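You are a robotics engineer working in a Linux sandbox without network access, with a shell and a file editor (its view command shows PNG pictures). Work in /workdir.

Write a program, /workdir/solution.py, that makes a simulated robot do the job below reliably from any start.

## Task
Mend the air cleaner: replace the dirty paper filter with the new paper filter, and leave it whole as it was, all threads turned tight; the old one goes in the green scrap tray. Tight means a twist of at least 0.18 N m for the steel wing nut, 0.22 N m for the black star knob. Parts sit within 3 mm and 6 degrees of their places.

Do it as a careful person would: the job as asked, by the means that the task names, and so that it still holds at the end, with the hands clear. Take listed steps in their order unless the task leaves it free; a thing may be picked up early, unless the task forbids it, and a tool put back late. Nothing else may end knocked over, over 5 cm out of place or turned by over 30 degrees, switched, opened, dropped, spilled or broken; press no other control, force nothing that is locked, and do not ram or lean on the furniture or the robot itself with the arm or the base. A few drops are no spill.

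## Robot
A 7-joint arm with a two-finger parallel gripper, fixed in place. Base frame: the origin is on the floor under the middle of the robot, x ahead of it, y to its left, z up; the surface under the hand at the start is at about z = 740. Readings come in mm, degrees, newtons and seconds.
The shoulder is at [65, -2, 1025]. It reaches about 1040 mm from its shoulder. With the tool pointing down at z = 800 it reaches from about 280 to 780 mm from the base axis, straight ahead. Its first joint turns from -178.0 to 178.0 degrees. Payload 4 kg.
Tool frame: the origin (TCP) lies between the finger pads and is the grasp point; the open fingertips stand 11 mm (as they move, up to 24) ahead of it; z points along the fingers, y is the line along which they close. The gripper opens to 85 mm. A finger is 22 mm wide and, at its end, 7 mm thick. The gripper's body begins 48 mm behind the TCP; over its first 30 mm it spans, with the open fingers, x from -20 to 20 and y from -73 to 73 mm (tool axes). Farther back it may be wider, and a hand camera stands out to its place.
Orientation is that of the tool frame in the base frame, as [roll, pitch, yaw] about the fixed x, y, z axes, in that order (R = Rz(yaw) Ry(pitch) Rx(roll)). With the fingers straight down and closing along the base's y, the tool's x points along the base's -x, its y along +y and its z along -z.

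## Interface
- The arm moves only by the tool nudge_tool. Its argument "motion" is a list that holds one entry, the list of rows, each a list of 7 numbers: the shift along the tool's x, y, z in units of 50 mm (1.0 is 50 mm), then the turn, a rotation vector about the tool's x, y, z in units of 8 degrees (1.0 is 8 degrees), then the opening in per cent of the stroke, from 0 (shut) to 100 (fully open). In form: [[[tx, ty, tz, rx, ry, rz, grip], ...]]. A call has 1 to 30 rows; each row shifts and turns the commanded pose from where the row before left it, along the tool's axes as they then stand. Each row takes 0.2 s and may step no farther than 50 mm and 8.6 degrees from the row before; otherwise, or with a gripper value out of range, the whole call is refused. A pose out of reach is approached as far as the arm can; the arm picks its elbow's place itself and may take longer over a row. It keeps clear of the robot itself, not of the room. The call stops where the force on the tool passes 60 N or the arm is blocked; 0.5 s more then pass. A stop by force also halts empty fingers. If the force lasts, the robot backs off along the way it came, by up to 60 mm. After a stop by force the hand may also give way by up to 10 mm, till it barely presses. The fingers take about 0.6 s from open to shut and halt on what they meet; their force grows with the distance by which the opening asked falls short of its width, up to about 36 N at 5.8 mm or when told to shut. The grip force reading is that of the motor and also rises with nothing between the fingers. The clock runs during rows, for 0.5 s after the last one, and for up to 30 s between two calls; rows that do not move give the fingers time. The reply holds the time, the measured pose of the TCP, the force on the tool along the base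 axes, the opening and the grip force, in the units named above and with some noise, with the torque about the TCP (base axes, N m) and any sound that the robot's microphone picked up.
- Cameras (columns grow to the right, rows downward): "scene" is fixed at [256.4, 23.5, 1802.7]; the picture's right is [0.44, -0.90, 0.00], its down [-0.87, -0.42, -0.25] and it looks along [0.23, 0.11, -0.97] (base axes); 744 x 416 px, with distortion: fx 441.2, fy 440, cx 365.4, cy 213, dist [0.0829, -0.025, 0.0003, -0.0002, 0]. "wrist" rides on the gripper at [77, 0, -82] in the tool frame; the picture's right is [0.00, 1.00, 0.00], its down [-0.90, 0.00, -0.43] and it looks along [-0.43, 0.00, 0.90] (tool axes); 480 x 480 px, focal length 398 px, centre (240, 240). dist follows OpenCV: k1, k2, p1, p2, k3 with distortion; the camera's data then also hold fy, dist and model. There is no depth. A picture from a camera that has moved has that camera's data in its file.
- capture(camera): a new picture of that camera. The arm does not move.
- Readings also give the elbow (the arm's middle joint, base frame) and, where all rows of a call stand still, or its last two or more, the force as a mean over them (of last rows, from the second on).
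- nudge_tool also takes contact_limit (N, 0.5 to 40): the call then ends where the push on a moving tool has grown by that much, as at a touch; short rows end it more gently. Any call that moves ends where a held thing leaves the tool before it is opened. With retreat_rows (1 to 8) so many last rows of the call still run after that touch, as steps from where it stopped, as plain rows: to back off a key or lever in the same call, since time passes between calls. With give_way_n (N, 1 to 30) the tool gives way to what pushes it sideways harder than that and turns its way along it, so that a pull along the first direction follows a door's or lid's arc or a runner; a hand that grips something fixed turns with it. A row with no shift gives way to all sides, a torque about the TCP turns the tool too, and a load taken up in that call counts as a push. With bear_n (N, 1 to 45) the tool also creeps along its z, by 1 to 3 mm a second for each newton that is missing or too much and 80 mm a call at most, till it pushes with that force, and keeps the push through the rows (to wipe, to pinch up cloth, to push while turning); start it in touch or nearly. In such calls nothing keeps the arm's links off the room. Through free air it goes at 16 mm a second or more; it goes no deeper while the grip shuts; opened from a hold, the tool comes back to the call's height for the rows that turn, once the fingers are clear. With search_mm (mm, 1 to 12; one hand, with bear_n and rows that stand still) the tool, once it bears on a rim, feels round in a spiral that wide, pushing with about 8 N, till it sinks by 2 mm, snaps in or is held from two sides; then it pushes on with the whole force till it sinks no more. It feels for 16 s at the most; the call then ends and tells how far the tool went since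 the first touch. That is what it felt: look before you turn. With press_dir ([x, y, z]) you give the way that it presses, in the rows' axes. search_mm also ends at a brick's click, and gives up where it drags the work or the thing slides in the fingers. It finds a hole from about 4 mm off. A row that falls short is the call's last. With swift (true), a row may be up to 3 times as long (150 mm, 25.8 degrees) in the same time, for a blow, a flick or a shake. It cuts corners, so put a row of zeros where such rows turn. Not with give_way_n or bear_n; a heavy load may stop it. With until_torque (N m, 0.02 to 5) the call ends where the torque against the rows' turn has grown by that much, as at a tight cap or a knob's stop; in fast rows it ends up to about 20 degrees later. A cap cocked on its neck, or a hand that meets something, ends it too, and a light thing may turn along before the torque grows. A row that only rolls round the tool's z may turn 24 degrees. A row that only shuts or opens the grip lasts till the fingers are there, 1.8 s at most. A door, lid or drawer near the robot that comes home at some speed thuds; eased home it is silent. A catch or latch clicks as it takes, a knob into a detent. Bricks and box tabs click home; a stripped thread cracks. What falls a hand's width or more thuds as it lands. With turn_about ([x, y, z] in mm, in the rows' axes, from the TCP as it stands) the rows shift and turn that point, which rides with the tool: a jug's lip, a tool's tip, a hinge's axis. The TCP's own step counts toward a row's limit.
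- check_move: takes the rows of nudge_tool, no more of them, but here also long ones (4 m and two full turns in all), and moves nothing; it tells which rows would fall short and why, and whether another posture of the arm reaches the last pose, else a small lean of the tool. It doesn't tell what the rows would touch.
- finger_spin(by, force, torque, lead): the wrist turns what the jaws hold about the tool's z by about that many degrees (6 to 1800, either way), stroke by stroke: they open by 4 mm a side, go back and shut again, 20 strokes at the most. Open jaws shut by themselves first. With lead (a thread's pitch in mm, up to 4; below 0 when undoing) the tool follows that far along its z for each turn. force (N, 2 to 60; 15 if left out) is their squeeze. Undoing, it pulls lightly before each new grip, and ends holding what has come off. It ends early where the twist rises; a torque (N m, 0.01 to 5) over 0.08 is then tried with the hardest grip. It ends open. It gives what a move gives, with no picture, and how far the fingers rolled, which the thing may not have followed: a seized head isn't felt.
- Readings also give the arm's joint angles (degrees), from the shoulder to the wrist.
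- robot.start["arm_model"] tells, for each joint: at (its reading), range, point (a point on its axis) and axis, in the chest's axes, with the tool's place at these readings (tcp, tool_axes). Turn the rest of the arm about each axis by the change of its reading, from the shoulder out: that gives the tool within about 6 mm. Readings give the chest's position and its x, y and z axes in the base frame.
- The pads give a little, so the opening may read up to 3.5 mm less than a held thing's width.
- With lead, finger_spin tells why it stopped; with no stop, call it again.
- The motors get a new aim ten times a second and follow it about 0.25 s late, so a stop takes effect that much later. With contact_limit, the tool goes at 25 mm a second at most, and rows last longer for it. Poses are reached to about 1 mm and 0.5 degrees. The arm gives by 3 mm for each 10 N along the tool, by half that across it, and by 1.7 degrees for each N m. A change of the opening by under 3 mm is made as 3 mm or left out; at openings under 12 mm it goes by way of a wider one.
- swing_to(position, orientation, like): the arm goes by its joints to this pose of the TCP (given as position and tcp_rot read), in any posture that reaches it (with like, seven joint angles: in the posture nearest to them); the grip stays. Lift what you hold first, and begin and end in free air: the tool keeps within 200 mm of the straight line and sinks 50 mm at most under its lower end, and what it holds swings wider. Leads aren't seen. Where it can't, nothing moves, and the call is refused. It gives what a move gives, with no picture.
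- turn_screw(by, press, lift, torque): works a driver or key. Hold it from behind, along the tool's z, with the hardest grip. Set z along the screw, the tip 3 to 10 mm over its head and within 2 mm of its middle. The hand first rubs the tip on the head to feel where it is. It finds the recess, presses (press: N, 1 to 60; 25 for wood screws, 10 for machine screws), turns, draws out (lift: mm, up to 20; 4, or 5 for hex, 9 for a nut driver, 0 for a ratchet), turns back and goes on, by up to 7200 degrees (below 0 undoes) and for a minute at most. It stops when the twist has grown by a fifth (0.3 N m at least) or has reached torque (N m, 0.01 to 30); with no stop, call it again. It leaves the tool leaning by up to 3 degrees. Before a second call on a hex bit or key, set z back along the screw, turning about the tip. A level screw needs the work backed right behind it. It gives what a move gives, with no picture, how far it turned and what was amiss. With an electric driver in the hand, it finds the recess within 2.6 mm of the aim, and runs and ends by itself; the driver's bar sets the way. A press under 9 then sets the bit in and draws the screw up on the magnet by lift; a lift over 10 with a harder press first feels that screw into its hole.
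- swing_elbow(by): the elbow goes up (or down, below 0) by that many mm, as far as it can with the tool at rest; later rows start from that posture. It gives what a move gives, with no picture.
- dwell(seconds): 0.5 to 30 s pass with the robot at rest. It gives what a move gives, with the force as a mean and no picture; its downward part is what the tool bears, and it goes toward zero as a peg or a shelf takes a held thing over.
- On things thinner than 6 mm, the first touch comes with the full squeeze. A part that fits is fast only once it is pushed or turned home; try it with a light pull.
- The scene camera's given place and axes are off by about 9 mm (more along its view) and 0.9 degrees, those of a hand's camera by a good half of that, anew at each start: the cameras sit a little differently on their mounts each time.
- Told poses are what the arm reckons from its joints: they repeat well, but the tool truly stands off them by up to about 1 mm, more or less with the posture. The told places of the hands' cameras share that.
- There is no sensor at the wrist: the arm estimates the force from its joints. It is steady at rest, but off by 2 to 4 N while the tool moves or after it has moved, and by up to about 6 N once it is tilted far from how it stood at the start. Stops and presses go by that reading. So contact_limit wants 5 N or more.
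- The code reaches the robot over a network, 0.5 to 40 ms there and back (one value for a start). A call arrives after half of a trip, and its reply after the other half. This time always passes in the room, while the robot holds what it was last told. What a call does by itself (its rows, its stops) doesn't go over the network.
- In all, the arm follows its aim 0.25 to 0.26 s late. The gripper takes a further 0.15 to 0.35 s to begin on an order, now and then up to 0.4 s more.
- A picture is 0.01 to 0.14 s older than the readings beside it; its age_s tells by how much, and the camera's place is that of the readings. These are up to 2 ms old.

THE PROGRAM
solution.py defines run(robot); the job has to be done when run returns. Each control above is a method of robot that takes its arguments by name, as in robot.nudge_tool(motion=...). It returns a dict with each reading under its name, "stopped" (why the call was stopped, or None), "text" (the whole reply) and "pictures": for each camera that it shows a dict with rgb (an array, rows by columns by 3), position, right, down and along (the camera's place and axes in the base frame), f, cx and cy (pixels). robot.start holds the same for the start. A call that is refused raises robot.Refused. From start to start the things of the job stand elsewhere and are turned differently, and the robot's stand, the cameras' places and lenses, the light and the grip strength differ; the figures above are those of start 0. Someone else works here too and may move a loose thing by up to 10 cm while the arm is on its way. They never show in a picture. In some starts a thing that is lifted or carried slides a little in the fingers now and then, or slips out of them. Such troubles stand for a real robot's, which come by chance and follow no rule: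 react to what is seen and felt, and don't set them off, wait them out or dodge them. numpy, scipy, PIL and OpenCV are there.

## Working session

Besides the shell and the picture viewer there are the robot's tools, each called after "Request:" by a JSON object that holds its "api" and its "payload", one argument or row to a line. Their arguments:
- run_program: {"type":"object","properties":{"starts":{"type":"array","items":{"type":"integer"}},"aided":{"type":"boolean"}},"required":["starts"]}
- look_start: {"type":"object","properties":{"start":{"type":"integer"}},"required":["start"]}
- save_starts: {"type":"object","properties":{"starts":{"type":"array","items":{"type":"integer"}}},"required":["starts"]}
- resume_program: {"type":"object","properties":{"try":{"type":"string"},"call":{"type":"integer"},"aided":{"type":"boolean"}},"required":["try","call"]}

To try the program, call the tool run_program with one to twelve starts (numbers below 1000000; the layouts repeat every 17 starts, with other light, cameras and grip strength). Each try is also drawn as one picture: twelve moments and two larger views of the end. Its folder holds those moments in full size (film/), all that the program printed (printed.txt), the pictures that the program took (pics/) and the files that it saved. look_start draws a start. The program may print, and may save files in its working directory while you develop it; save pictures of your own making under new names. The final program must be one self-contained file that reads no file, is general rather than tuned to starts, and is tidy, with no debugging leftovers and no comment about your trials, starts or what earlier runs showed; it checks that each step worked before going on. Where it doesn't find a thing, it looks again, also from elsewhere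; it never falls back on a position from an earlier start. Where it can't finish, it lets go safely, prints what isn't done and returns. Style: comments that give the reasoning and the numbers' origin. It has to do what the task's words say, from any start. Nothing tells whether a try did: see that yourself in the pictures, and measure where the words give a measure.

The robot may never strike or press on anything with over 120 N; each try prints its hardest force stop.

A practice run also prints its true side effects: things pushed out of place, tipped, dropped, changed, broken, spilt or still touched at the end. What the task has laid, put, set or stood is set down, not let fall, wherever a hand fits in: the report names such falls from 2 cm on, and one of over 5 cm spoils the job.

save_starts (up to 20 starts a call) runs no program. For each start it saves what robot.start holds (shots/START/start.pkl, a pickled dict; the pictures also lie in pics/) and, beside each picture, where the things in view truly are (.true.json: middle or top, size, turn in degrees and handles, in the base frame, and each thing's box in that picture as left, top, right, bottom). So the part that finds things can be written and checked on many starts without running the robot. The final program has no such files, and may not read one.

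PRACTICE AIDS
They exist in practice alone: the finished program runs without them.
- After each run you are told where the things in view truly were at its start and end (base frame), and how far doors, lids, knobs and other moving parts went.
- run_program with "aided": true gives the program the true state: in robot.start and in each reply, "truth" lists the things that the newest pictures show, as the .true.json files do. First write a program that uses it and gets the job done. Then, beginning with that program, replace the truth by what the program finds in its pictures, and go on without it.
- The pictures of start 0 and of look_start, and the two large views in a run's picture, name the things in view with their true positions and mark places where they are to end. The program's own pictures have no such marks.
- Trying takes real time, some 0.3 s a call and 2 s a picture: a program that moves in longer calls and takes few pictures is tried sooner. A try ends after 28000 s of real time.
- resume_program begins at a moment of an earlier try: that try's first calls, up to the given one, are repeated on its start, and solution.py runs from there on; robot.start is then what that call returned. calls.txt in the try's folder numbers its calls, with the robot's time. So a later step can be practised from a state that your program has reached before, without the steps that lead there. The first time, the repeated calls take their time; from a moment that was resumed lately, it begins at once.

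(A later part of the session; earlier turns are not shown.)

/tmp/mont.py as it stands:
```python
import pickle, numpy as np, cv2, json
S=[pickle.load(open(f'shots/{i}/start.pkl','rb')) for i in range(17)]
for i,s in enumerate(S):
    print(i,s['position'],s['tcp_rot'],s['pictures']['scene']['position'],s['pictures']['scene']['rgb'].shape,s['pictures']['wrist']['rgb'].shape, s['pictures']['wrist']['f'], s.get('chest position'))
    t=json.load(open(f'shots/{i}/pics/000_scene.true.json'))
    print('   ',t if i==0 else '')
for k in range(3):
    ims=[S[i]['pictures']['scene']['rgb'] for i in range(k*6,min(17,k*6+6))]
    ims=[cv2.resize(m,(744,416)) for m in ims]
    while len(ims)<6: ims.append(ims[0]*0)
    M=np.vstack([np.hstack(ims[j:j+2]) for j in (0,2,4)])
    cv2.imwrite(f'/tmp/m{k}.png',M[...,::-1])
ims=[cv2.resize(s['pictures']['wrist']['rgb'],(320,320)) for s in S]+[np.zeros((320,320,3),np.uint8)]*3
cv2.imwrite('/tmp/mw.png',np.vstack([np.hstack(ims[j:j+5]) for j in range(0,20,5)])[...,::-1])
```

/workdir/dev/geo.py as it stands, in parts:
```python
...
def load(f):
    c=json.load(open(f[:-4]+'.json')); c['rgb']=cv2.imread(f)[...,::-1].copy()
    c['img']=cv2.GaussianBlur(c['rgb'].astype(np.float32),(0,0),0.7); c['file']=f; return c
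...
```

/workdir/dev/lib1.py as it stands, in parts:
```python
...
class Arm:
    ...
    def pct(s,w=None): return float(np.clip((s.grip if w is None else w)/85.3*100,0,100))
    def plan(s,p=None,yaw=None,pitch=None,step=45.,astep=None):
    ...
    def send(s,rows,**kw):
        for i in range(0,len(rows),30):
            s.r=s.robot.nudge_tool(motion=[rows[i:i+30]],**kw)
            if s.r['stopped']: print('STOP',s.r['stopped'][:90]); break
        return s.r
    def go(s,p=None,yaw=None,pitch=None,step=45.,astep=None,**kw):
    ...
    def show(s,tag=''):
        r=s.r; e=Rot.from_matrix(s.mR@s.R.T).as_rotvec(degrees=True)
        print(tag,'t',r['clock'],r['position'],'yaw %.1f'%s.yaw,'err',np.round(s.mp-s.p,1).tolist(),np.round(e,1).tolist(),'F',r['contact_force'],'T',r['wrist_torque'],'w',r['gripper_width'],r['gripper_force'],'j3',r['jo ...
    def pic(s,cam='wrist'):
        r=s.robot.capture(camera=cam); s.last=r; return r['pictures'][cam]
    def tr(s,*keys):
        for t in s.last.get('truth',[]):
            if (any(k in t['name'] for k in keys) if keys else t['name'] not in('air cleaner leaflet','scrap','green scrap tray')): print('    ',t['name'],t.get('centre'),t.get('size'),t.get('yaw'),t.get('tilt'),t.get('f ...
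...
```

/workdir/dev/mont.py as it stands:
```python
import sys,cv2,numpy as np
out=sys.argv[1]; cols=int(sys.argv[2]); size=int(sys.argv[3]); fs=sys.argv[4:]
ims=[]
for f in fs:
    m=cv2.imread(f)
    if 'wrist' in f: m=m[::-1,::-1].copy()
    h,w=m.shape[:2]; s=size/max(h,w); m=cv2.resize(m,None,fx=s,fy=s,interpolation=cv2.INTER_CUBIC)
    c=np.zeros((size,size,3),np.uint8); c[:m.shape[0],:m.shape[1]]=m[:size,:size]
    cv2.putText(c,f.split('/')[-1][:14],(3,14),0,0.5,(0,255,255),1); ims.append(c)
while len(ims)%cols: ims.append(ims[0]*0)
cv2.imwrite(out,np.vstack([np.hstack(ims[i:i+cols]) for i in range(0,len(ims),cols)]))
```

View /workdir/pics/d1.png

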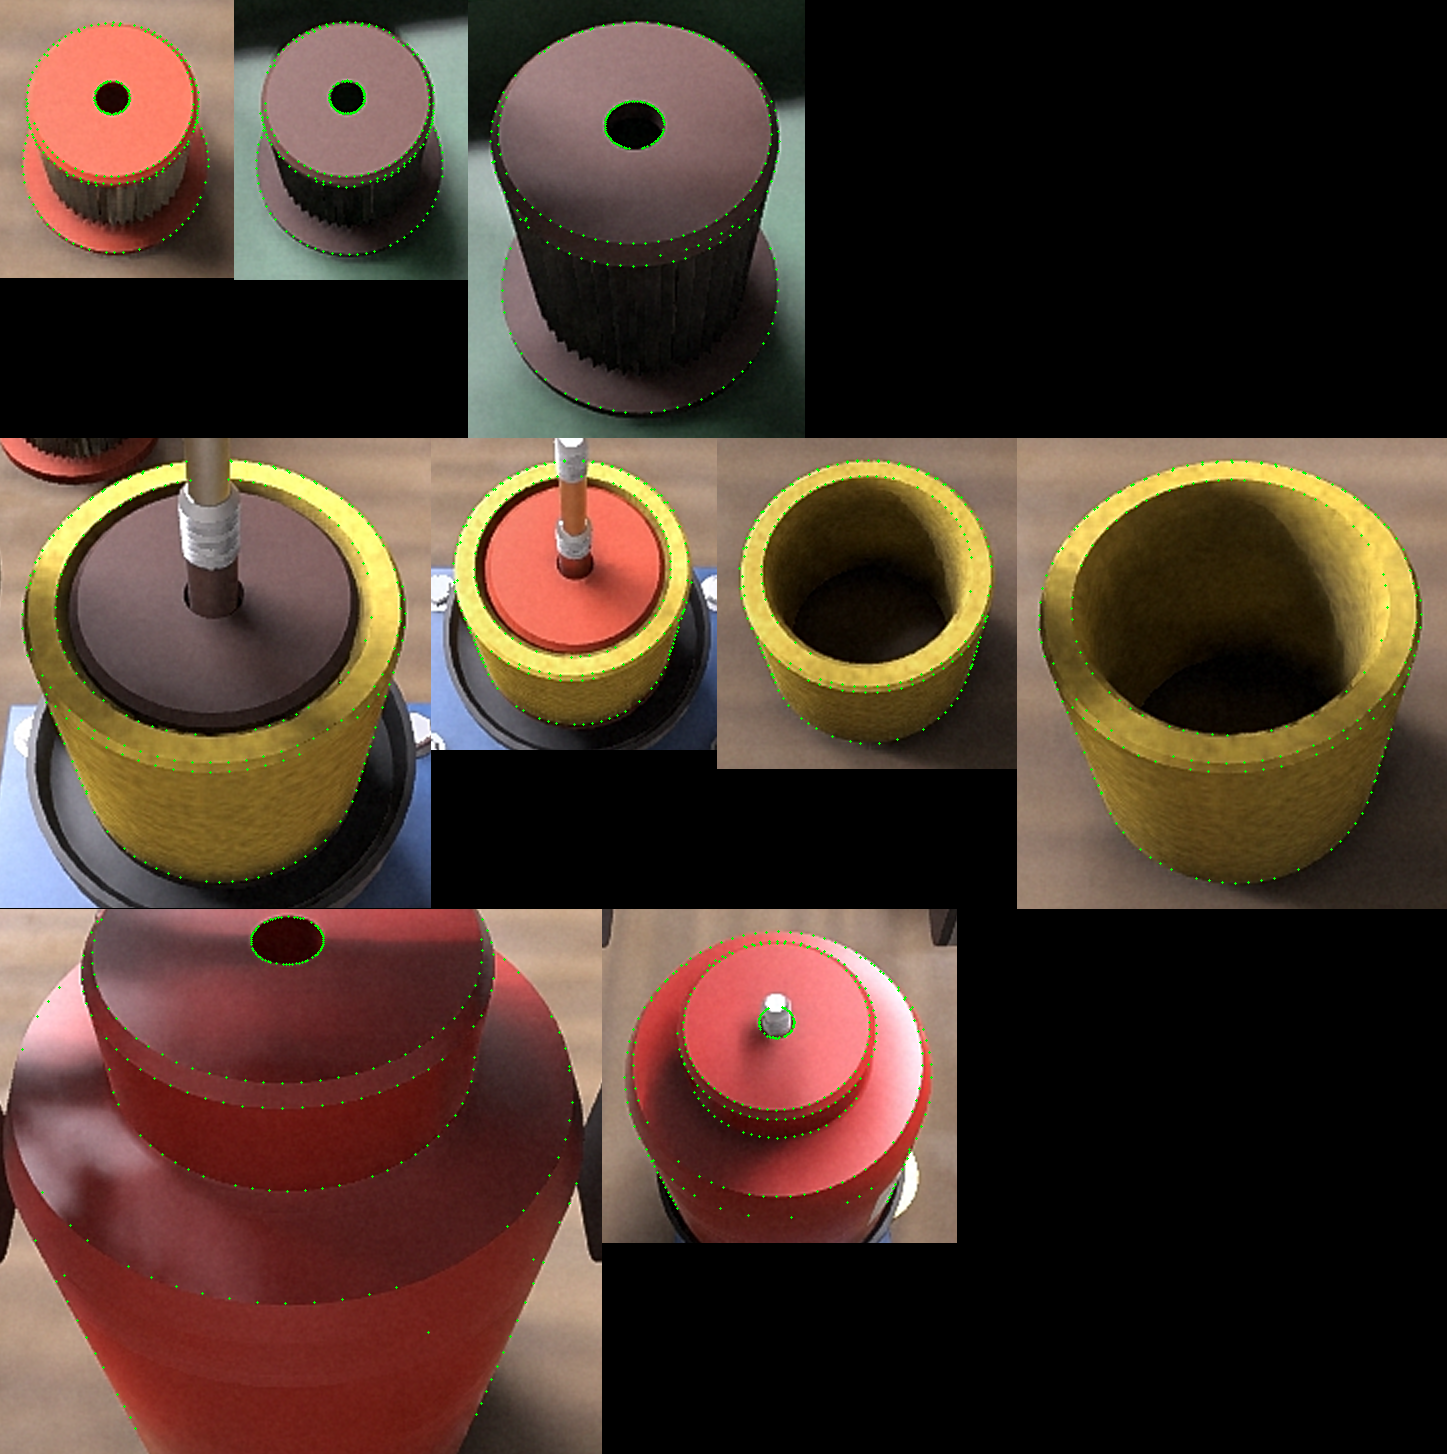

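```bash
cd /workdir && cat > dev/col.py <<'E'
import numpy as np,cv2,json,pickle,glob
def proj(c,P):
    R=np.array([c['right'],c['down'],c['along']]).T; q=(np.array(P,float)-c['position'])@R; x=q[:2]/q[2]
    k=c.get('dist',[0]*5); r=x@x; x=x*(1+k[0]*r+k[1]*r*r)
    return x*[c['f'],c.get('fy',c['f'])]+[c['cx'],c['cy']]
def ch(v): v=np.array(v,float)+4; return np.array([np.log(v[0]/v[1]),np.log(v[2]/v[1]),np.log(v.mean())])
for i in range(17):
    s=pickle.load(open(f'shots/{i}/start.pkl','rb')); c=s['pictures']['scene']; w=s['pictures']['wrist']
    d={t['name']:t for t in json.load(open(f'shots/{i}/pics/000_scene.true.json'))['things']}
    im=c['rgb']; C=np.array(d['red filter cover']['centre']) if 'red filter cover' in d else None
    def at(P,r=2):
        u,v=proj(c,P).astype(int); return ch(np.median(im[v-r:v+r+1,u-r:u+r+1].reshape(-1,3),0))
    if C is None: continue
    wood=np.median([at([C[0]+a,C[1]+b,740]) for a in(-120,-60,0,60) for b in(150,220,290)],0)
    o=[wood]
    if 'new paper filter' in d: o.append(at(np.array(d['new paper filter']['centre'])+[0,12,28],1)-wood)
    if 'scrap' in d: o.append(at(d['scrap']['top'])-wood)
    x=w['rgb'][20:280].reshape(-1,3)
    print(i,*[np.round(a,2) for a in o],'wrist med',np.round(ch(np.median(x,0)),2),w['f'],sorted(k for k in w if k not in('rgb','position','right','down','along','f','cx','cy','age_s')),c.get('model'))
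E
python dev/col.py; python dev/mont.py pics/m1.png 6 300 shots/{0..16}/pics/000_wrist.png
```

```text
0 [ 0.19 -0.19  4.5 ] [ 0.75 -0.1   0.27] [-0.49 -0.03  0.19] wrist med [ 0.13 -0.08  4.74] 398.5 [] radial
1 [ 0.15 -0.15  4.39] [ 0.58 -0.09  0.31] [-0.66 -0.14 -0.08] wrist med [ 0.25 -0.22  4.84] 398.5 [] radial
2 [ 0.26 -0.23  4.46] [ 0.14 -0.02 -0.29] [-0.54 -0.07  0.19] wrist med [ 0.25 -0.25  4.86] 398.5 [] radial
3 [ 0.3  -0.22  4.35] [ 0.67 -0.15 -1.42] [-0.54 -0.2  -0.84] wrist med [ 0.22 -0.23  4.87] 398.5 [] radial
4 [ 0.29 -0.22  4.4 ] [ 0.76 -0.15  0.21] [-0.55 -0.05  0.2 ] wrist med [ 0.22 -0.17  4.7 ] 398.5 [] radial
5 [ 0.21 -0.13  4.37] [-0.01  0.02 -0.46] [-0.19  0.19  0.91] wrist med [ 0.2  -0.14  4.88] 398.5 [] radial
6 [ 0.25 -0.19  4.42] [ 0.83 -0.19 -0.06] [-0.53 -0.07  0.13] wrist med [ 0.22 -0.19  4.88] 398.5 [] radial
7 [ 0.24 -0.19  4.24] [ 0.01 -0.02  0.09] [-0.45 -0.02  0.26] wrist med [ 0.19 -0.17  4.87] 398.5 [] radial
8 [ 0.24 -0.23  4.69] [ 0.72 -0.16  0.23] [-0.52 -0.05  0.18] wrist med [ 0.25 -0.21  4.87] 398.5 [] radial
9 [ 0.2  -0.21  4.56] [ 0.7  -0.12  0.25] [-0.53 -0.05  0.19] wrist med [ 0.19 -0.2   4.96] 398.5 [] radial
10 [ 0.31 -0.25  4.57] [ 2.   -0.56 -1.03] [-0.56 -0.07  0.  ] wrist med [ 0.24 -0.21  4.57] 398.5 [] radial
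11 [ 0.16 -0.11  4.44] [ 0.27 -0.1  -0.46] [-0.48 -0.02  0.39] wrist med [ 0.1  -0.06  4.62] 398.5 [] radial
12 [ 0.27 -0.23  4.32] [ 0.77 -0.08  0.14] wrist med [ 0.27 -0.22  4.76] 398.5 [] radial
13 [ 0.16 -0.12  4.52] [ 0.77 -0.17  0.11] [-0.51 -0.06  0.08] wrist med [ 0.18 -0.08  4.73] 398.5 [] radial
14 [ 0.2  -0.15  4.26] [ 0.79 -0.15  0.18] [-0.54 -0.06  0.31] wrist med [ 0.19 -0.17  4.76] 398.5 [] radial
15 [ 0.23 -0.14  4.36] [ 0.46 -0.17 -0.25] [-0.62 -0.16  0.  ] wrist med [ 0.24 -0.17  4.88] 398.5 [] radial
16 [ 0.22 -0.19  4.52] [ 0.76 -0.13  0.17] [-0.57 -0.09  0.1 ] wrist med [ 0.2  -0.18  4.9 ] 398.5 [] radial
```

View /workdir/pics/m1.png

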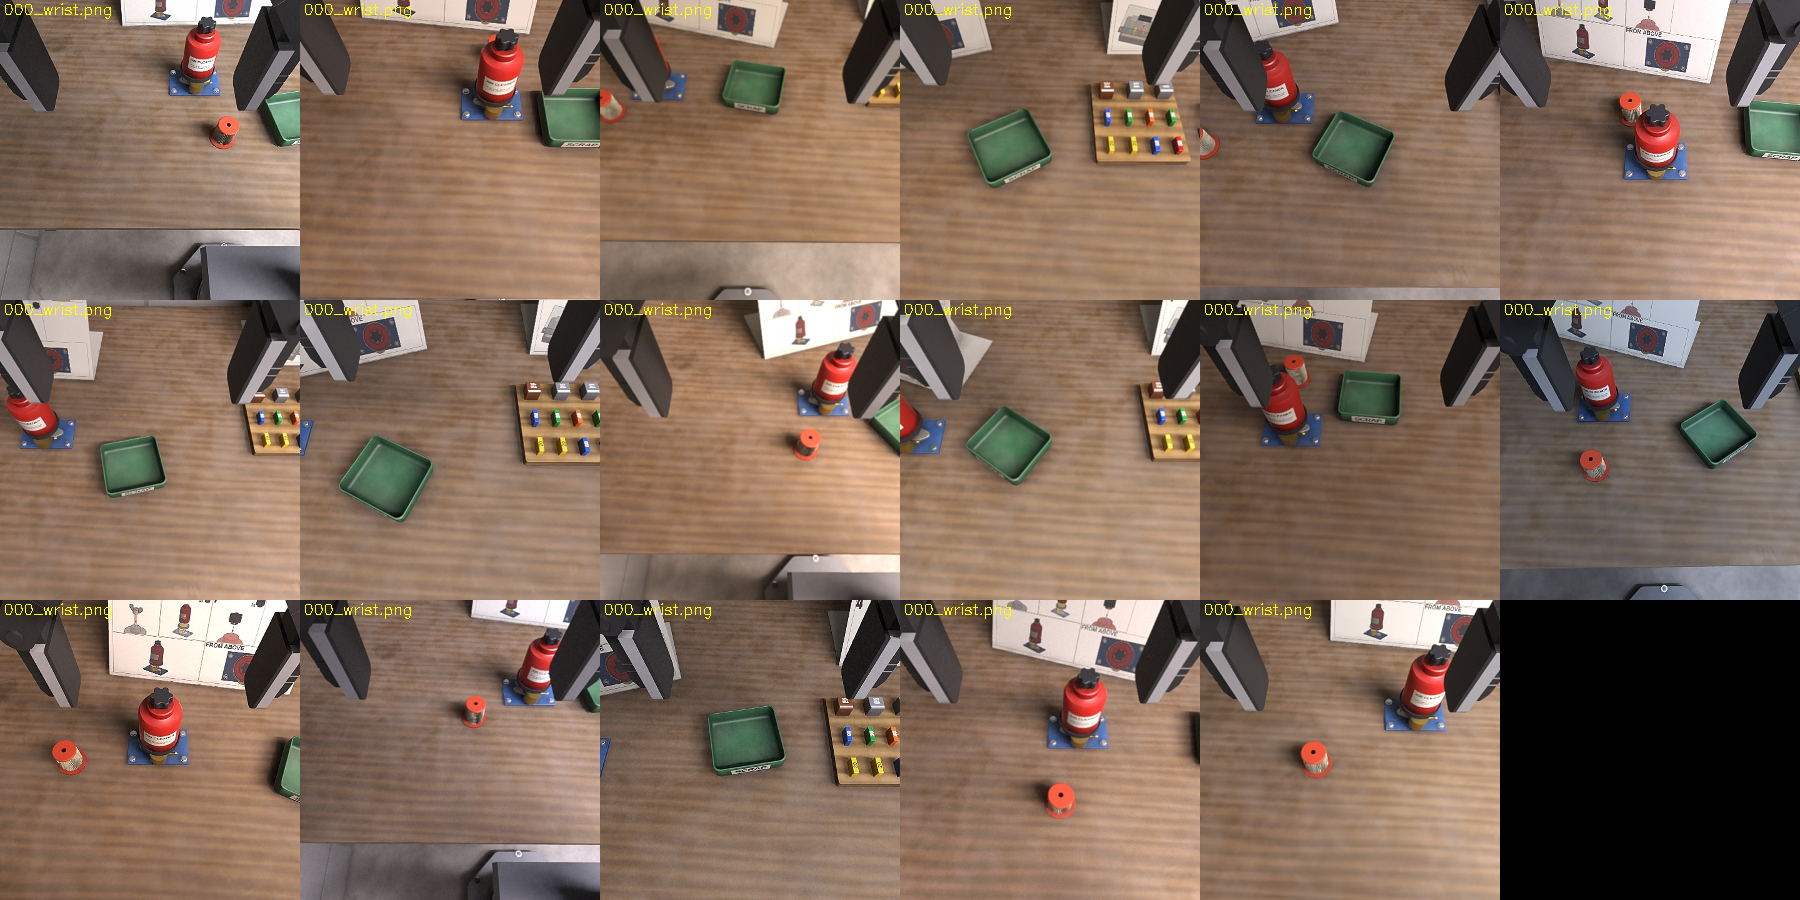

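```bash
cd /workdir && python - <<'E'
import numpy as np,pickle
from scipy.spatial.transform import Rotation as Rot
for i in range(17):
    s=pickle.load(open(f'shots/{i}/start.pkl','rb')); w=s['pictures']['wrist']
    R=Rot.from_euler('xyz',s['tcp_rot'],degrees=True).as_matrix()
    print(i,np.round(R.T@(np.array(w['position'])-s['position']),1),np.round(R.T@w['along'],3),s['gripper_width'],s['tcp_rot'],s['joint angles'])
print(s.keys())
E
```

```text
0 [ 76.6   0.  -81.5] [-0.428 -0.001  0.904] 85.3 [180.0, 0.0, -179.9] [65.1, 4.7, -1.2, 82.0, 0.1, 93.3, 113.8]
1 [ 76.2  -0.  -81.5] [-0.431 -0.     0.902] 85.2 [180.0, 0.0, 179.9] [-1.2, 17.0, -41.5, 80.6, 11.2, 86.6, 140.2]
2 [ 76.9   0.6 -81.6] [-0.432 -0.001  0.902] 85.3 [179.9, 0.0, 179.9] [109.0, -33.5, 66.3, 90.2, 31.2, 102.6, 140.6]
3 [ 77.3   0.3 -81.4] [-0.43   0.     0.903] 85.2 [180.0, 0.0, 180.0] [-15.6, 13.6, 28.5, 78.9, -6.4, 89.1, -136.5]
4 [ 76.4  -0.1 -81.4] [-0.43   0.002  0.903] 85.3 [180.0, 0.2, 179.9] [126.4, -37.0, 79.4, 82.8, 37.3, 102.0, 139.4]
5 [ 76.6   0.3 -81.6] [-0.429  0.002  0.903] 85.2 [-180.0, 0.1, -180.0] [-39.7, 22.6, -76.6, 81.6, 22.0, 92.6, 145.3]
6 [ 76.7  -0.2 -81.5] [-0.43   0.     0.903] 85.1 [180.0, 0.0, 179.9] [104.4, -26.9, 69.6, 80.1, 26.4, 108.0, 151.7]
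7 [ 76.5   0.2 -81.5] [-0.432 -0.     0.902] 85.2 [180.0, 0.0, -180.0] [-12.3, 13.8, 32.1, 79.3, -7.3, 88.9, -136.3]
8 [ 77.1  -0.1 -81.2] [-0.431  0.001  0.902] 85.2 [-180.0, -0.2, 179.9] [60.2, 3.9, 2.1, 79.5, -0.3, 96.6, 121.7]
9 [ 77.2  -0.4 -81.4] [-0.429  0.002  0.903] 85.1 [-179.7, 0.0, -180.0] [-5.9, 12.8, 28.6, 77.6, -5.9, 91.0, -146.2]
10 [ 76.5   0.3 -81.4] [-0.429 -0.     0.903] 85.1 [-180.0, 0.0, -180.0] [-32.3, 23.2, -66.8, 79.0, 21.2, 91.4, 147.8]
11 [ 77.   -0.5 -81.5] [-0.431  0.001  0.902] 85.3 [-179.8, 0.1, 179.9] [113.6, -24.5, 71.8, 87.5, 23.7, 99.7, 140.8]
12 [ 77.4   0.2 -81.3] [-0.432 -0.     0.902] 85.1 [180.0, 0.0, 179.9] [17.6, 14.1, -19.8, 78.1, 4.8, 88.6, 143.0]
13 [ 77.    0.5 -81.4] [-0.431  0.001  0.902] 85.2 [-180.0, -0.1, -180.0] [59.9, 4.1, -0.9, 81.7, 0.0, 94.3, 119.2]
14 [ 76.5   0.1 -81.6] [-0.43  -0.001  0.903] 85.3 [180.0, 0.0, 180.0] [5.6, 13.0, 31.8, 85.1, -6.9, 83.8, -153.7]
15 [ 76.7   0.2 -81.4] [-0.432  0.001  0.902] 85.1 [-180.0, 0.0, -180.0] [-0.3, 13.6, -33.7, 79.7, 7.5, 88.9, 147.3]
16 [ 77.4   0.2 -81.5] [-0.429 -0.     0.903] 85.0 [180.0, 0.1, 180.0] [19.5, 18.8, -20.2, 74.3, 6.4, 88.0, 141.0]
dict_keys(['stopped', 'text', 'clock', 'position', 'tcp_rot', 'contact_force', 'wrist_torque', 'gripper_width', 'gripper_force', 'joint angles', 'elbow', 'chest position', 'chest axes', 'pictures', 'arm_model'])
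```

```bash
cd /workdir && python dev/mont.py pics/m1.png 4 400 shots/{1,2,3,4,5,6,9,12}/pics/000_wrist.png
```

```text
(no output)
```

View /workdir/pics/m1.png

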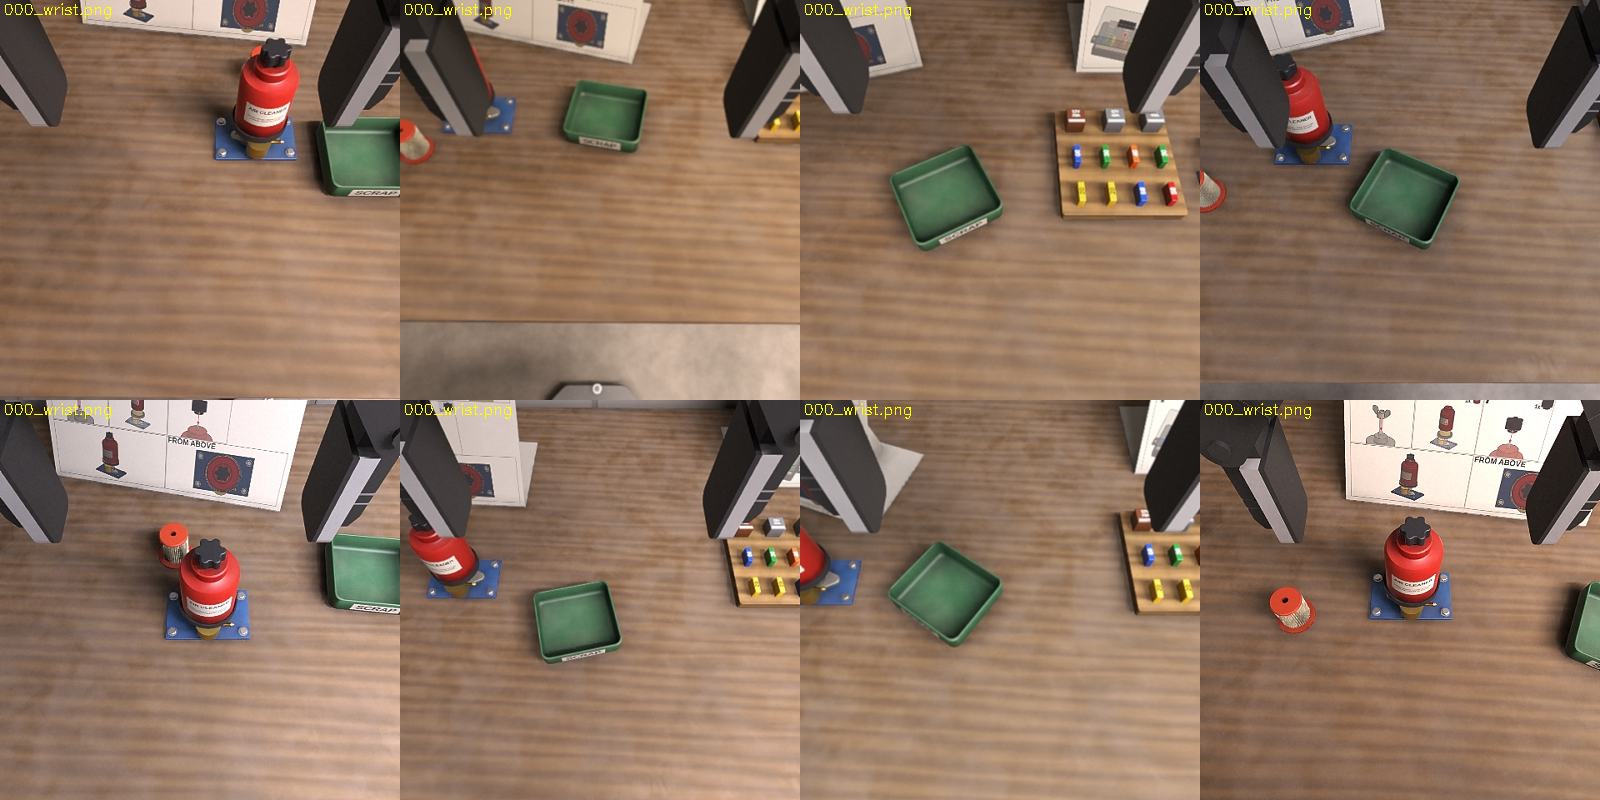

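```bash
cd /workdir && cat dev/lib1.py > solution.py && cat >> solution.py <<'E'
def run(robot):
    a=Arm(robot); a.show('start'); print(a.r['joint angles'],a.r['elbow'])
    j7=a.r['joint angles'][6]
    def J(t): print(t,a.r['clock'],a.r['joint angles'],a.r['elbow'],a.r['stopped'])
    az=15; y=az-180; y+=360*round((a.yaw-j7-y)/360); a.yaw+=az-180-y
    a.go([480*np.cos(np.radians(az)),480*np.sin(np.radians(az)),1130],yaw=az-180); J('front')
    try: a.r=robot.swing_elbow(by=300); J('elbow'); print(a.r['text'][:300])
    except robot.Refused as e: print('refused',e)
    for az in(15,42,-15):
        a.go([585*np.cos(np.radians(az)),585*np.sin(np.radians(az)),1140],yaw=az-180,pitch=-25); J('survey'); a.pic(); a.tr('cover')
    C=np.array([[t for t in robot.start['truth']+a.last['truth'] if 'cover' in t['name']][0]['centre']][0][:2])
    az=np.degrees(np.arctan2(C[1],C[0]))
    a.go([*C,978],yaw=az-180,pitch=0); J('over'); a.show()
    def still(n=2): 
        a.send([[0,0,0,0,0,0,a.pct()]]*n)
    for k in range(3):
        for z in(950,982):
            g=np.array([*C,z]); a.send(a.plan(g,step=45 if k<2 else 4)); e=[np.round(a.mp-g,1).tolist()]
            still(); e.append(np.round(a.mp-g,1).tolist())
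            for i in range(3):
                a.send(a.plan(a.p+(g-a.mp))); e.append(np.round(a.mp-g,1).tolist())
            print('z',z,e,'cmd',np.round(a.p-g,1))
    g=np.array([*C,960]); a.send(a.plan(g))
    for dy in(-120,240,-240,240,-120):
        a.send(a.plan(yaw=a.yaw+dy,astep=13)); a.show('roll'); still(); a.show('   '); J('')
    for i in range(4):
        a.r=robot.dwell(seconds=0.5); a.show('dwell')
    print(a.r['text'])
E
```

```text
(no output)
```

Request:
{"api": "run_program", "payload": {
  "starts": [2,5,7],
  "aided": true
}}

```text
start 2: the program ran to its end; ended at 136 s after 64 calls; force stops 0; side effects: none; picture: runs/013_start2/film.png
truly, at the start (base frame, mm): new paper filter middle [624.0, 307.0, 768.0], turned -17.0 degrees; red filter cover middle [700.0, 210.0, 842.0], turned -90.0 degrees; black star knob middle [700.0, 210.0, 904.0], turned -90.0 degrees; scrap top [686.0, -22.0, 744.0], turned -101.0 degrees
truly, at the end (base frame, mm): new paper filter middle [624.0, 307.0, 768.0], turned -17.0 degrees; red filter cover middle [700.0, 210.0, 842.0], turned -90.0 degrees; black star knob middle [700.0, 210.0, 904.0], turned -90.0 degrees; scrap top [686.0, -22.0, 744.0], turned -101.0 degrees
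96.7] yaw -43.3 err [-45.8, -319.4, 236.7] [3.0, -9.4, -6.6] F [0.2, -0.2, 0.8] T [-0.19, -0.08, 0.05] w 85.3 0.1 j3 113.3 j7 135.2 
 116.9 [159.6, -48.1, 113.3, 11.5, 54.3, 117.3, 135.2] [355.2, -95.2, 1309.9] None
roll t 121.6 [654.3, -109.2, 1197.1] yaw -283.3 err [-45.7, -319.2, 237.1] [2.5, -9.2, -6.5] F [0.9, -0.3, -0.3] T [-0.13, -0.17, -0.01] w 85.3 0.0 j3 132.0 j7 -101.8 
    t 122.5 [654.3, -109.4, 1196.7] yaw -283.3 err [-45.7, -319.4, 236.7] [2.5, -9.1, -6.3] F [0.9, -0.3, -0.5] T [-0.14, -0.16, -0.01] w 85.3 0.0 j3 131.9 j7 -101.6 
 122.5 [161.9, -47.7, 131.9, 8.4, 39.1, 117.6, -101.6] [357.9, -80.1, 1312.0] None
roll t 127.4 [654.2, -108.9, 1197.0] yaw -43.3 err [-45.8, -318.9, 237.0] [3.1, -9.4, -6.5] F [1.3, 0.1, 1.0] T [-0.15, 0.11, 0.16] w 85.3 0.0 j3 115.8 j7 135.8 
    t 128.3 [654.3, -109.3, 1196.7] yaw -43.3 err [-45.7, -319.3, 236.7] [3.0, -9.4, -6.8] F [0.9, 0.0, 0.7] T [-0.11, 0.04, 0.14] w 85.3 0.0 j3 115.7 j7 135.6 
 128.3 [160.1, -48.1, 115.7, 10.7, 52.5, 117.5, 135.6] [356.0, -92.1, 1310.2] None
roll t 130.9 [654.4, -109.2, 1196.4] yaw -163.3 err [-45.6, -319.2, 236.4] [2.8, -9.1, -6.6] F [1.5, 0.8, 0.7] T [-0.17, 0.09, -0.1] w 85.3 0.1 j3 125.1 j7 17.4 
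    t 131.8 [654.6, -109.2, 1196.4] yaw -163.3 err [-45.4, -319.2, 236.4] [2.7, -9.1, -6.4] F [1.5, 0.8, 0.8] T [-0.19, 0.11, -0.09] w 85.3 0.0 j3 125.0 j7 17.6 
 131.8 [161.4, -48.0, 125.0, 8.9, 45.0, 117.7, 17.6] [358.1, -83.9, 1310.0] None
dwell t 132.9 [654.6, -109.2, 1196.3] yaw -163.3 err [-45.4, -319.2, 236.3] [2.7, -9.1, -6.4] F [1.4, 1.0, 0.9] T [-0.21, 0.1, -0.1] w 85.3 0.1 j3 125.0 j7 17.6 
dwell t 133.9 [654.6, -109.2, 1196.3] yaw -163.3 err [-45.4, -319.2, 236.3] [2.7, -9.1, -6.4] F [1.5, 0.8, 1.0] T [-0.19, 0.1, -0.08] w 85.3 0.2 j3 125.0 j7 17.6 
dwell t 134.9 [654.6, -109.2, 1196.3] yaw -163.3 err [-45.4, -319.2, 236.3] [2.7, -9.1, -6.4] F [1.7, 0.9, 0.9] T [-0.2, 0.13, -0.09] w 85.3 0.1 j3 125.0 j7 17.6 
dwell t 135.9 [654.6, -109.1, 1196.3] yaw -163.3 err [-45.4, -319.1, 236.3] [2.7, -9.1, -6.4] F [1.6, 0.8, 1.0] T [-0.18, 0.12, -0.09] w 85.3 0.0 j3 125.0 j7 17.6 
clock: 135.9
position: [654.6, -109.1, 1196.3]
tcp_rot: [-179.5, -9.5, 10.2]
contact_force: [1.6, 0.8, 1.0]
mean force: [1.6, 0.78, 0.83]
wrist_torque: [-0.18, 0.12, -0.09]
gripper_width: 85.3
gripper_force: 0.0
joint angles: [161.4, -48.0, 125.0, 8.9, 45.0, 117.7, 17.6]
elbow: [358.1, -83.9, 1310.0]
chest position: [-0.1, -0.1, 1024.8]
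chest axes: [[1.0, 0.0, 0.0], [0.0, 1.0, 0.0], [0.0, 0.0, 1.0]]

start 5: the program ran to its end; ended at 72 s after 54 calls; force stops 0; side effects: none; picture: runs/013_start5/film.png
truly, at the start (base frame, mm): new paper filter middle [660.0, 111.0, 768.0], turned -125.0 degrees; red filter cover middle [550.0, 60.0, 842.0], turned -90.0 degrees; black star knob middle [550.0, 60.0, 904.0], turned -90.0 degrees; scrap top [610.0, -195.0, 744.0], turned -97.0 degrees
truly, at the end (base frame, mm): new paper filter middle [660.0, 111.0, 768.0], turned -125.0 degrees; red filter cover middle [550.0, 60.0, 842.0], turned -90.0 degrees; black star knob middle [550.0, 60.0, 904.0], turned -90.0 degrees; scrap top [610.0, -195.0, 744.0], turned -97.0 degrees; green scrap tray middle [610.0, -195.0, 757.0], turned -97.0 degrees; air cleaner leaflet middle [885.0, 115.0, 873.0], turned -102.0 degrees
 t 53.2 [550.0, 60.5, 960.0] yaw -53.8 err [0.0, 0.5, 0.0] [0.0, 0.3, 0.4] F [0.6, 0.7, -1.2] T [-0.05, 0.02, -0.07] w 85.2 0.1 j3 -27.9 j7 106.9 
    t 54.1 [550.0, 60.4, 960.0] yaw -53.8 err [0.0, 0.4, 0.0] [0.0, 0.3, 0.1] F [0.5, 0.5, -1.2] T [-0.03, 0.01, -0.07] w 85.2 0.0 j3 -27.7 j7 106.7 
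 54.1 [-10.0, 32.2, -27.7, 82.9, 15.3, 69.0, 106.7] [278.2, -45.0, 1381.9] None
roll t 58.5 [549.9, 60.5, 959.9] yaw -293.8 err [-0.1, 0.5, -0.1] [0.2, 0.0, -0.0] F [0.5, 0.4, -0.5] T [0.11, -0.03, -0.11] w 85.2 0.0 j3 31.2 j7 -106.3 
    t 59.4 [550.0, 60.5, 960.0] yaw -293.8 err [0.0, 0.5, 0.0] [0.2, 0.0, 0.2] F [0.6, 1.0, 0.4] T [0.0, -0.03, -0.09] w 85.2 0.0 j3 31.1 j7 -106.2 
 59.4 [26.1, 30.8, 31.1, 84.8, -16.7, 68.9, -106.2] [258.9, 90.9, 1384.0] None
roll t 63.8 [550.2, 60.1, 960.0] yaw -53.8 err [0.2, 0.1, 0.0] [0.1, -0.2, 0.2] F [0.3, 0.2, 0.7] T [-0.01, -0.05, -0.09] w 85.2 0.1 j3 -27.5 j7 106.9 
    t 64.7 [550.1, 60.3, 960.1] yaw -53.8 err [0.1, 0.3, 0.1] [0.1, -0.1, -0.1] F [0.4, 0.2, 0.7] T [-0.01, -0.04, -0.09] w 85.2 0.0 j3 -27.4 j7 106.6 
 64.7 [-9.9, 31.9, -27.4, 83.3, 15.2, 68.3, 106.6] [275.8, -44.1, 1384.0] None
roll t 67.2 [549.7, 60.6, 960.1] yaw -173.8 err [-0.3, 0.6, 0.1] [0.1, 0.2, -0.1] F [0.4, -0.8, 0.7] T [0.16, 0.03, -0.28] w 85.2 0.1 j3 1.3 j7 -0.1 
    t 68.2 [549.9, 60.5, 959.9] yaw -173.8 err [-0.1, 0.5, -0.1] [0.1, 0.2, 0.2] F [0.2, -0.8, 1.1] T [0.16, 0.0, -0.28] w 85.2 0.1 j3 1.3 j7 0.1 
 68.2 [7.6, 29.2, 1.3, 83.8, -0.8, 67.3, 0.1] [264.1, 22.0, 1391.9] None
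dwell t 69.2 [549.9, 60.5, 960.0] yaw -173.8 err [-0.1, 0.5, 0.0] [0.1, 0.2, 0.2] F [0.3, -0.8, 1.0] T [0.15, 0.01, -0.28] w 85.2 0.1 j3 1.3 j7 0.2 
dwell t 70.2 [549.9, 60.5, 960.0] yaw -173.8 err [-0.1, 0.5, 0.0] [0.1, 0.2, 0.2] F [0.3, -0.8, 1.0] T [0.15, 0.01, -0.28] w 85.2 0.1 j3 1.3 j7 0.2 
dwell t 71.3 [549.9, 60.5, 960.0] yaw -173.8 err [-0.1, 0.5, 0.0] [0.1, 0.2, 0.2] F [0.3, -0.8, 1.1] T [0.16, 0.01, -0.28] w 85.2 0.3 j3 1.3 j7 0.2 
dwell t 72.3 [549.9, 60.5, 960.0] yaw -173.8 err [-0.1, 0.5, 0.0] [0.1, 0.2, 0.2] F [0.3, -0.8, 1.0] T [0.15, 0.01, -0.27] w 85.2 0.0 j3 1.3 j7 0.2 
clock: 72.3
position: [549.9, 60.5, 960.0]
tcp_rot: [-179.9, 0.2, 6.4]
contact_force: [0.3, -0.8, 1.0]
mean force: [0.28, -0.76, 1.03]
wrist_torque: [0.15, 0.01, -0.27]
gripper_width: 85.2
gripper_force: 0.0
joint angles: [7.6, 29.2, 1.3, 83.8, -0.8, 67.3, 0.2]
elbow: [264.1, 22.0, 1391.9]
chest position: [0.1, -0.1, 1024.8]
chest axes: [[1.0, 0.0, 0.0], [0.0, 1.0, 0.0], [0.0, 0.0, 1.0]]

start 7: the program ran to its end; ended at 71 s after 54 calls; force stops 0; side effects: none; picture: runs/013_start7/film.png
truly, at the start (base frame, mm): new paper filter middle [377.0, 141.0, 768.0], turned 67.0 degrees; red filter cover middle [550.0, 110.0, 842.0], turned -90.0 degrees; black star knob middle [550.0, 110.0, 904.0], turned -90.0 degrees; scrap top [460.0, -127.0, 744.0], turned -116.0 degrees; green scrap tray middle [460.0, -127.0, 757.0], turned -116.0 degrees; yellow fuse middle [519.0, -407.0, 762.0], turned -90.0 degrees; yellow fuse middle [519.0, -449.0, 762.0], turned -90.0 degrees; blue fuse middle [581.0, -407.0, 762.0], turned -90.0 degrees; blue fuse middle [519.0, -491.0, 762.0], turned -90.0 degrees; green fuse middle [581.0, -449.0, 762.0], turned -90.0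 degrees
truly, at the end (base frame, mm): new paper filter middle [377.0, 141.0, 768.0], turned 67.0 degrees; red filter cover middle [550.0, 110.0, 842.0], turned -90.0 degrees; black star knob middle [550.0, 110.0, 904.0], turned -90.0 degrees; scrap top [460.0, -127.0, 744.0], turned -116.0 degrees; air cleaner leaflet middle [826.0, 48.0, 873.0], turned -73.0 degrees; green scrap tray middle [460.0, -127.0, 757.0], turned -116.0 degrees
 F [-0.4, -0.1, 0.1] T [0.03, -0.02, -0.01] w 85.2 0.0 j3 -31.2 j7 104.3 
    t 53.1 [549.9, 110.2, 959.8] yaw -48.7 err [-0.1, 0.2, -0.2] [-0.1, 0.1, -0.1] F [0.2, 0.7, 0.6] T [-0.05, 0.04, 0.01] w 85.2 0.0 j3 -31.1 j7 104.1 
 53.1 [-5.8, 33.8, -31.1, 81.3, 17.9, 69.9, 104.1] [290.0, -30.1, 1376.0] None
roll t 57.5 [549.5, 110.2, 959.6] yaw -288.7 err [-0.5, 0.2, -0.4] [0.1, 0.1, -0.2] F [-0.3, -1.3, -0.7] T [0.11, -0.01, 0.02] w 85.2 0.1 j3 26.7 j7 -109.1 
    t 58.4 [549.7, 110.0, 959.7] yaw -288.7 err [-0.3, 0.0, -0.3] [0.2, 0.2, 0.1] F [-0.3, -1.3, -0.7] T [0.11, -0.01, 0.01] w 85.2 0.1 j3 26.6 j7 -108.9 
 58.4 [28.7, 31.4, 26.6, 82.9, -14.6, 69.3, -108.9] [257.1, 101.1, 1383.0] None
roll t 62.7 [549.4, 109.8, 959.6] yaw -48.7 err [-0.6, -0.2, -0.4] [0.0, -0.0, 0.5] F [0.0, 0.3, -0.6] T [-0.1, -0.01, -0.09] w 85.2 0.1 j3 -31.7 j7 104.4 
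    t 63.6 [549.5, 109.8, 959.5] yaw -48.7 err [-0.5, -0.2, -0.5] [-0.1, 0.1, 0.2] F [0.3, 0.6, -0.4] T [-0.16, 0.04, -0.11] w 85.2 0.1 j3 -31.6 j7 104.1 
 63.6 [-6.2, 33.9, -31.6, 81.4, 18.2, 69.9, 104.1] [290.0, -31.0, 1375.9] None
roll t 66.1 [549.6, 110.0, 960.4] yaw -168.7 err [-0.4, 0.0, 0.4] [0.1, 0.2, -0.3] F [-1.5, 0.7, -1.5] T [-0.12, -0.06, -0.08] w 85.2 0.0 j3 -2.3 j7 -2.5 
    t 67.1 [549.5, 109.7, 960.2] yaw -168.7 err [-0.5, -0.3, 0.2] [0.1, 0.2, -0.1] F [-1.6, 1.5, -1.0] T [-0.23, -0.04, -0.07] w 85.2 0.0 j3 -2.4 j7 -2.2 
 67.1 [11.0, 30.3, -2.4, 81.9, 1.2, 68.0, -2.2] [269.1, 35.1, 1388.0] None
dwell t 68.1 [549.5, 109.7, 960.1] yaw -168.7 err [-0.5, -0.3, 0.1] [0.1, 0.2, -0.1] F [-1.5, 1.6, -1.1] T [-0.24, -0.04, -0.07] w 85.2 0.0 j3 -2.4 j7 -2.2 
dwell t 69.1 [549.5, 109.7, 960.1] yaw -168.7 err [-0.5, -0.3, 0.1] [0.1, 0.2, -0.1] F [-1.6, 1.6, -1.0] T [-0.25, -0.04, -0.06] w 85.2 0.1 j3 -2.4 j7 -2.2 
dwell t 70.1 [549.5, 109.7, 960.1] yaw -168.7 err [-0.5, -0.3, 0.1] [0.1, 0.2, -0.1] F [-1.5, 1.6, -1.0] T [-0.25, -0.04, -0.07] w 85.2 0.1 j3 -2.4 j7 -2.2 
dwell t 71.1 [549.5, 109.7, 960.1] yaw -168.7 err [-0.5, -0.3, 0.1] [0.1, 0.2, -0.1] F [-1.6, 1.6, -1.1] T [-0.24, -0.03, -0.07] w 85.2 0.0 j3 -2.4 j7 -2.2 
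clock: 71.1
position: [549.5, 109.7, 960.1]
tcp_rot: [-179.9, 0.2, 11.2]
contact_force: [-1.6, 1.6, -1.1]
mean force: [-1.56, 1.57, -1.04]
wrist_torque: [-0.24, -0.03, -0.07]
gripper_width: 85.2
gripper_force: 0.0
joint angles: [11.0, 30.3, -2.4, 81.9, 1.2, 68.0, -2.2]
elbow: [269.1, 35.1, 1388.0]
chest position: [0.1, -0.1, 1024.7]
chest axes: [[1.0, 0.0, 0.0], [0.0, 1.0, 0.0], [0.0, 0.0, 1.0]]
```

```bash
cd /workdir && head -30 runs/013_start2/printed.txt | cut -c1-220; head -22 runs/013_start5/printed.txt | cut -c1-220;  grep '^z' runs/013_start7/printed.txt; python - <<'E'
import pickle
s=pickle.load(open('/workdir/shots/2/start.pkl','rb'))
for j in s['arm_model']['joints'] if 'joints' in s['arm_model'] else [s['arm_model']]: print(j)
E
```

```text
start t 0.0 [376.4, -13.7, 1141.4] yaw -0.1 err [0.0, 0.0, 0.0] [0.0, 0.0, 0.0] F [0.0, 0.0, -0.1] T [-0.01, 0.0, 0.0] w 85.3 0.0 j3 66.3 j7 140.6 
[109.0, -33.5, 66.3, 90.2, 31.2, 102.6, 140.6] [142.9, -212.0, 1379.0]
front 5.0 [159.9, -19.0, 129.3, 75.0, 14.6, 92.5, -13.5] [189.9, -30.8, 1423.9] None
elbow 6.3 [169.5, -16.4, 145.2, 74.6, 9.3, 91.6, -7.9] [176.1, -3.9, 1429.9] None
clock: 6.3
position: [464.0, 124.1, 1131.1]
tcp_rot: [180.0, -0.2, 15.0]
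contact_force: [0.6, -0.2, 1.2]
wrist_torque: [-0.12, 0.02, 0.06]
gripper_width: 85.3
gripper_force: 0.1
joint angles: [169.5, -16.4, 145.2, 74.6, 9.3, 91.6, -7.9]
elbow: [176.1, -3.9, 1429.9]
out of reach, approached as far as
survey 7.6 [155.1, -15.5, 127.2, 82.5, 18.2, 64.0, -13.8] [163.8, -30.9, 1432.2] None
     red filter cover [700.0, 210.0, 842.0] [72.0, 72.0, 104.0] -90.0 0 [790.0, 894.0]
survey 11.3 [175.6, -33.0, 91.8, 81.2, 48.7, 76.3, -38.4] [284.0, -5.1, 1380.9] None
     red filter cover [700.0, 210.0, 842.0] [72.0, 72.0, 104.0] -90.0 0 [790.0, 894.0]
survey 15.2 [109.7, -38.7, 80.7, 83.2, 54.0, 81.2, -37.3] [157.1, -240.0, 1357.1] None
     red filter cover [700.0, 210.0, 842.0] [72.0, 72.0, 104.0] -90.0 0 [790.0, 894.0]
over 19.1 [175.1, -65.6, 91.3, 41.2, 73.7, 104.7, -25.2] [439.9, -20.0, 1204.0] None
 t 19.1 [686.5, 171.9, 994.3] yaw -163.3 err [-9.5, -26.7, 11.4] [0.5, -1.9, -2.4] F [0.7, 1.8, 1.5] T [-0.36, 0.07, -0.04] w 85.3 0.0 j3 91.3 j7 -25.2 
z 950 [[-10.8, -34.0, 28.7], [-11.1, -34.1, 28.0], [-9.5, -32.6, 25.9], [-9.2, -31.6, 24.4], [-8.5, -31.2, 23.3]] cmd [ 29.8  98.3 -78.3]
z 982 [[-49.6, -128.5, 98.8], [-49.6, -129.2, 98.3], [-11.9, -53.8, 42.1], [-10.8, -51.4, 39.5], [-9.7, -49.7, 37.1]] cmd [  72.3  234.4 -179.9]
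z 950 [[-107.4, -280.8, 204.8], [-107.3, -280.8, 205.0], [4.7, -57.0, 51.3], [4.8, -51.0, 45.6], [5.1, -47.5, 40.8]] cmd [  97.8  388.8 -301.9]
z 982 [[-101.4, -323.8, 231.6], [-101.4, -323.8, 231.6], [5.5, -88.5, 75.4], [6.7, -78.0, 66.6], [6.9, -70.0, 59.3]] cmd [  89.2  490.3 -373.6]
z 950 [[-95.6, -357.9, 265.2], [-95.6, -357.8, 265.1], [26.3, -81.8, 80.1], [22.4, -53.9, 54.1], [19.8, -39.2, 38.7]] cmd [  46.9  493.5 -399.3]
z 982 [[-68.5, -330.6, 230.3], [-68.6, -330.7, 230.5], [27.1, -95.8, 85.0], [25.6, -64.2, 57.9], [23.3, -46.7, 42.1]] cmd [  15.9  490.7 -373.4]
roll t 110.2 [654.3, -109.8, 1196.5] yaw -283.3 err [-45.7, -319.8, 236.5] [2.9, -9.2, -6.9] F [1.7, 0.2, 2.5] T [-0.16, 0.2, 0.12] w 85.3 0.1 j3 122.9 j7 -103.0 
    t 111.1 [654.6, -109.2, 1196.1] yaw -283.3 err [-45.4, -319.2, 236.1] [2.9, -9.1, -6.5] F [1.3, 1.4, 1.7] T [-0.3, 0.03, 0.08] w 85.3 0.0 j3 122.9 j7 -102.7 
start t 0.0 [428.2, 76.3, 1123.1] yaw 0.0 err [0.0, 0.0, 0.0] [0.0, 0.0, 0.0] F [0.0, 0.0, 0.0] T [-0.01, 0.0, 0.0] w 85.2 0.0 j3 -76.6 j7 145.3 
[-39.7, 22.6, -76.6, 81.6, 22.0, 92.6, 145.3] [173.0, -108.0, 1415.9]
front 5.0 [-6.7, 18.2, -34.8, 72.5, 10.2, 92.5, -11.2] [187.1, -21.0, 1425.8] None
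elbow 6.7 [10.4, 15.4, -9.0, 73.3, 2.3, 91.6, -3.9] [170.1, 15.0, 1430.9] None
clock: 6.7
position: [463.8, 124.1, 1130.0]
tcp_rot: [-179.9, 0.1, 15.2]
contact_force: [0.6, 0.8, -0.5]
wrist_torque: [-0.11, -0.03, -0.1]
gripper_width: 85.2
gripper_force: 0.1
joint angles: [10.4, 15.4, -9.0, 73.3, 2.3, 91.6, -3.9]
elbow: [170.1, 15.0, 1430.9]
out of reach, approached as far as t
survey 8.0 [10.0, 11.9, -9.0, 81.2, 3.7, 62.4, -4.2] [145.0, 9.0, 1437.0] None
     red filter cover [550.0, 60.0, 842.0] [72.0, 72.0, 104.0] -90.0 0 [790.0, 894.0]
survey 10.8 [32.0, 14.7, -21.2, 78.7, 10.7, 63.0, -12.1] [150.9, 49.9, 1432.0] None
     red filter cover [550.0, 60.0, 842.0] [72.0, 72.0, 104.0] -90.0 0 [790.0, 894.0]
survey 14.7 [-9.8, 11.2, 9.6, 82.2, -4.2, 61.8, 5.3] [140.8, -19.9, 1437.2] None
     red filter cover [550.0, 60.0, 842.0] [72.0, 72.0, 104.0] -90.0 0 [790.0, 894.0]
over 17.2 [8.7, 27.9, 2.8, 82.3, -1.3, 69.7, 0.3] [255.9, 24.1, 1397.1] None
 t 17.2 [549.5, 59.9, 978.6] yaw -173.8 err [-0.4, -0.1, 0.4] [-0.1, -0.1, -0.2] F [1.2, -0.2, -0.4] T [0.18, 0.05, -0.09] w 85.2 0.1 j3 2.8 j7 0.3 
z 950 [[0.3, -0.4, 0.3], [0.3, -0.4, 0.4], [-0.1, 0.5, -0.7], [-0.1, 0.5, 0.2], [0.4, -0.5, 0.5]] cmd [-0.1 -0.6  0.1]
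z 982 [[0.5, 0.3, -0.5], [0.1, 0.4, -0.5], [0.1, 0.4, -0.6], [0.3, -0.8, 0.6], [-0.1, 0.3, 0.8]] cmd [-0.5 -0.   0.5]
z 950 [[0.2, 0.4, 0.1], [0.0, 0.4, 0.2], [0.0, 0.4, 0.2], [0.4, -0.7, -1.0], [0.1, 0.3, 0.0]] cmd [-0.4 -0.1  0.6]
z 982 [[-0.2, 0.4, -0.2], [-0.1, 0.4, -0.2], [0.3, -0.6, -0.2], [-0.1, 0.4, -0.3], [-0.1, 0.3, -0.2]] cmd [-0.1 -0.2  0.7]
z 950 [[-0.1, -0.1, -0.3], [-0.2, -0.1, 0.2], [-0.2, -0.1, 0.1], [-0.2, -0.1, 0.1], [0.3, 0.5, -0.4]] cmd [ 0.6  0.3 -0.4]
z 982 [[-0.4, 0.1, 0.4], [-0.6, 0.0, -0.1], [0.0, 0.2, 0.2], [0.0, 0.2, 0.2], [0.0, 0.2, 0.3]] cmd [ 0.6 -0.4 -0.3]
{'at': [109.04, -33.52, 66.31, 90.17, 31.16, 102.61, 140.64], 'range': [[-175.0, 175.0], [-126.0, 126.0], [-175.0, 175.0], [2.0, 145.0], [-175.0, 175.0], [-117.0, 117.0], [-175.0, 175.0]], 'point': [[60.0, 0.0, -128.4], [65.1, 1.8, 0.0], [109.0, -106.0, 175.4], [142.9, -212.0, 354.0], [296.4, -79.7, 403.0], [376.4, -14.2, 426.2], [376.3, -13.8, 258.8]], 'axis': [[0.0, 0.0, 1.0], [-0.9453, -0.3262, 0.0], [-0.1802, 0.522, -0.8337], [-0.6289, 0.5906, 0.5057], [-0.7558, -0.6169, -0.2194], [-0.6325, 0.7746, 0.0009], [-0.0003, -0.0015, 1.0]], 'slides': [False, False, False, False, False, False, False], 'tcp': [376.4, -13.6, 116.7], 'tool_axes': [[-1.0, 0.0022, -0.0003], [0.0022, 1.0, 0.0015], [0.0003, 0.0015, -1.0]]}
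```

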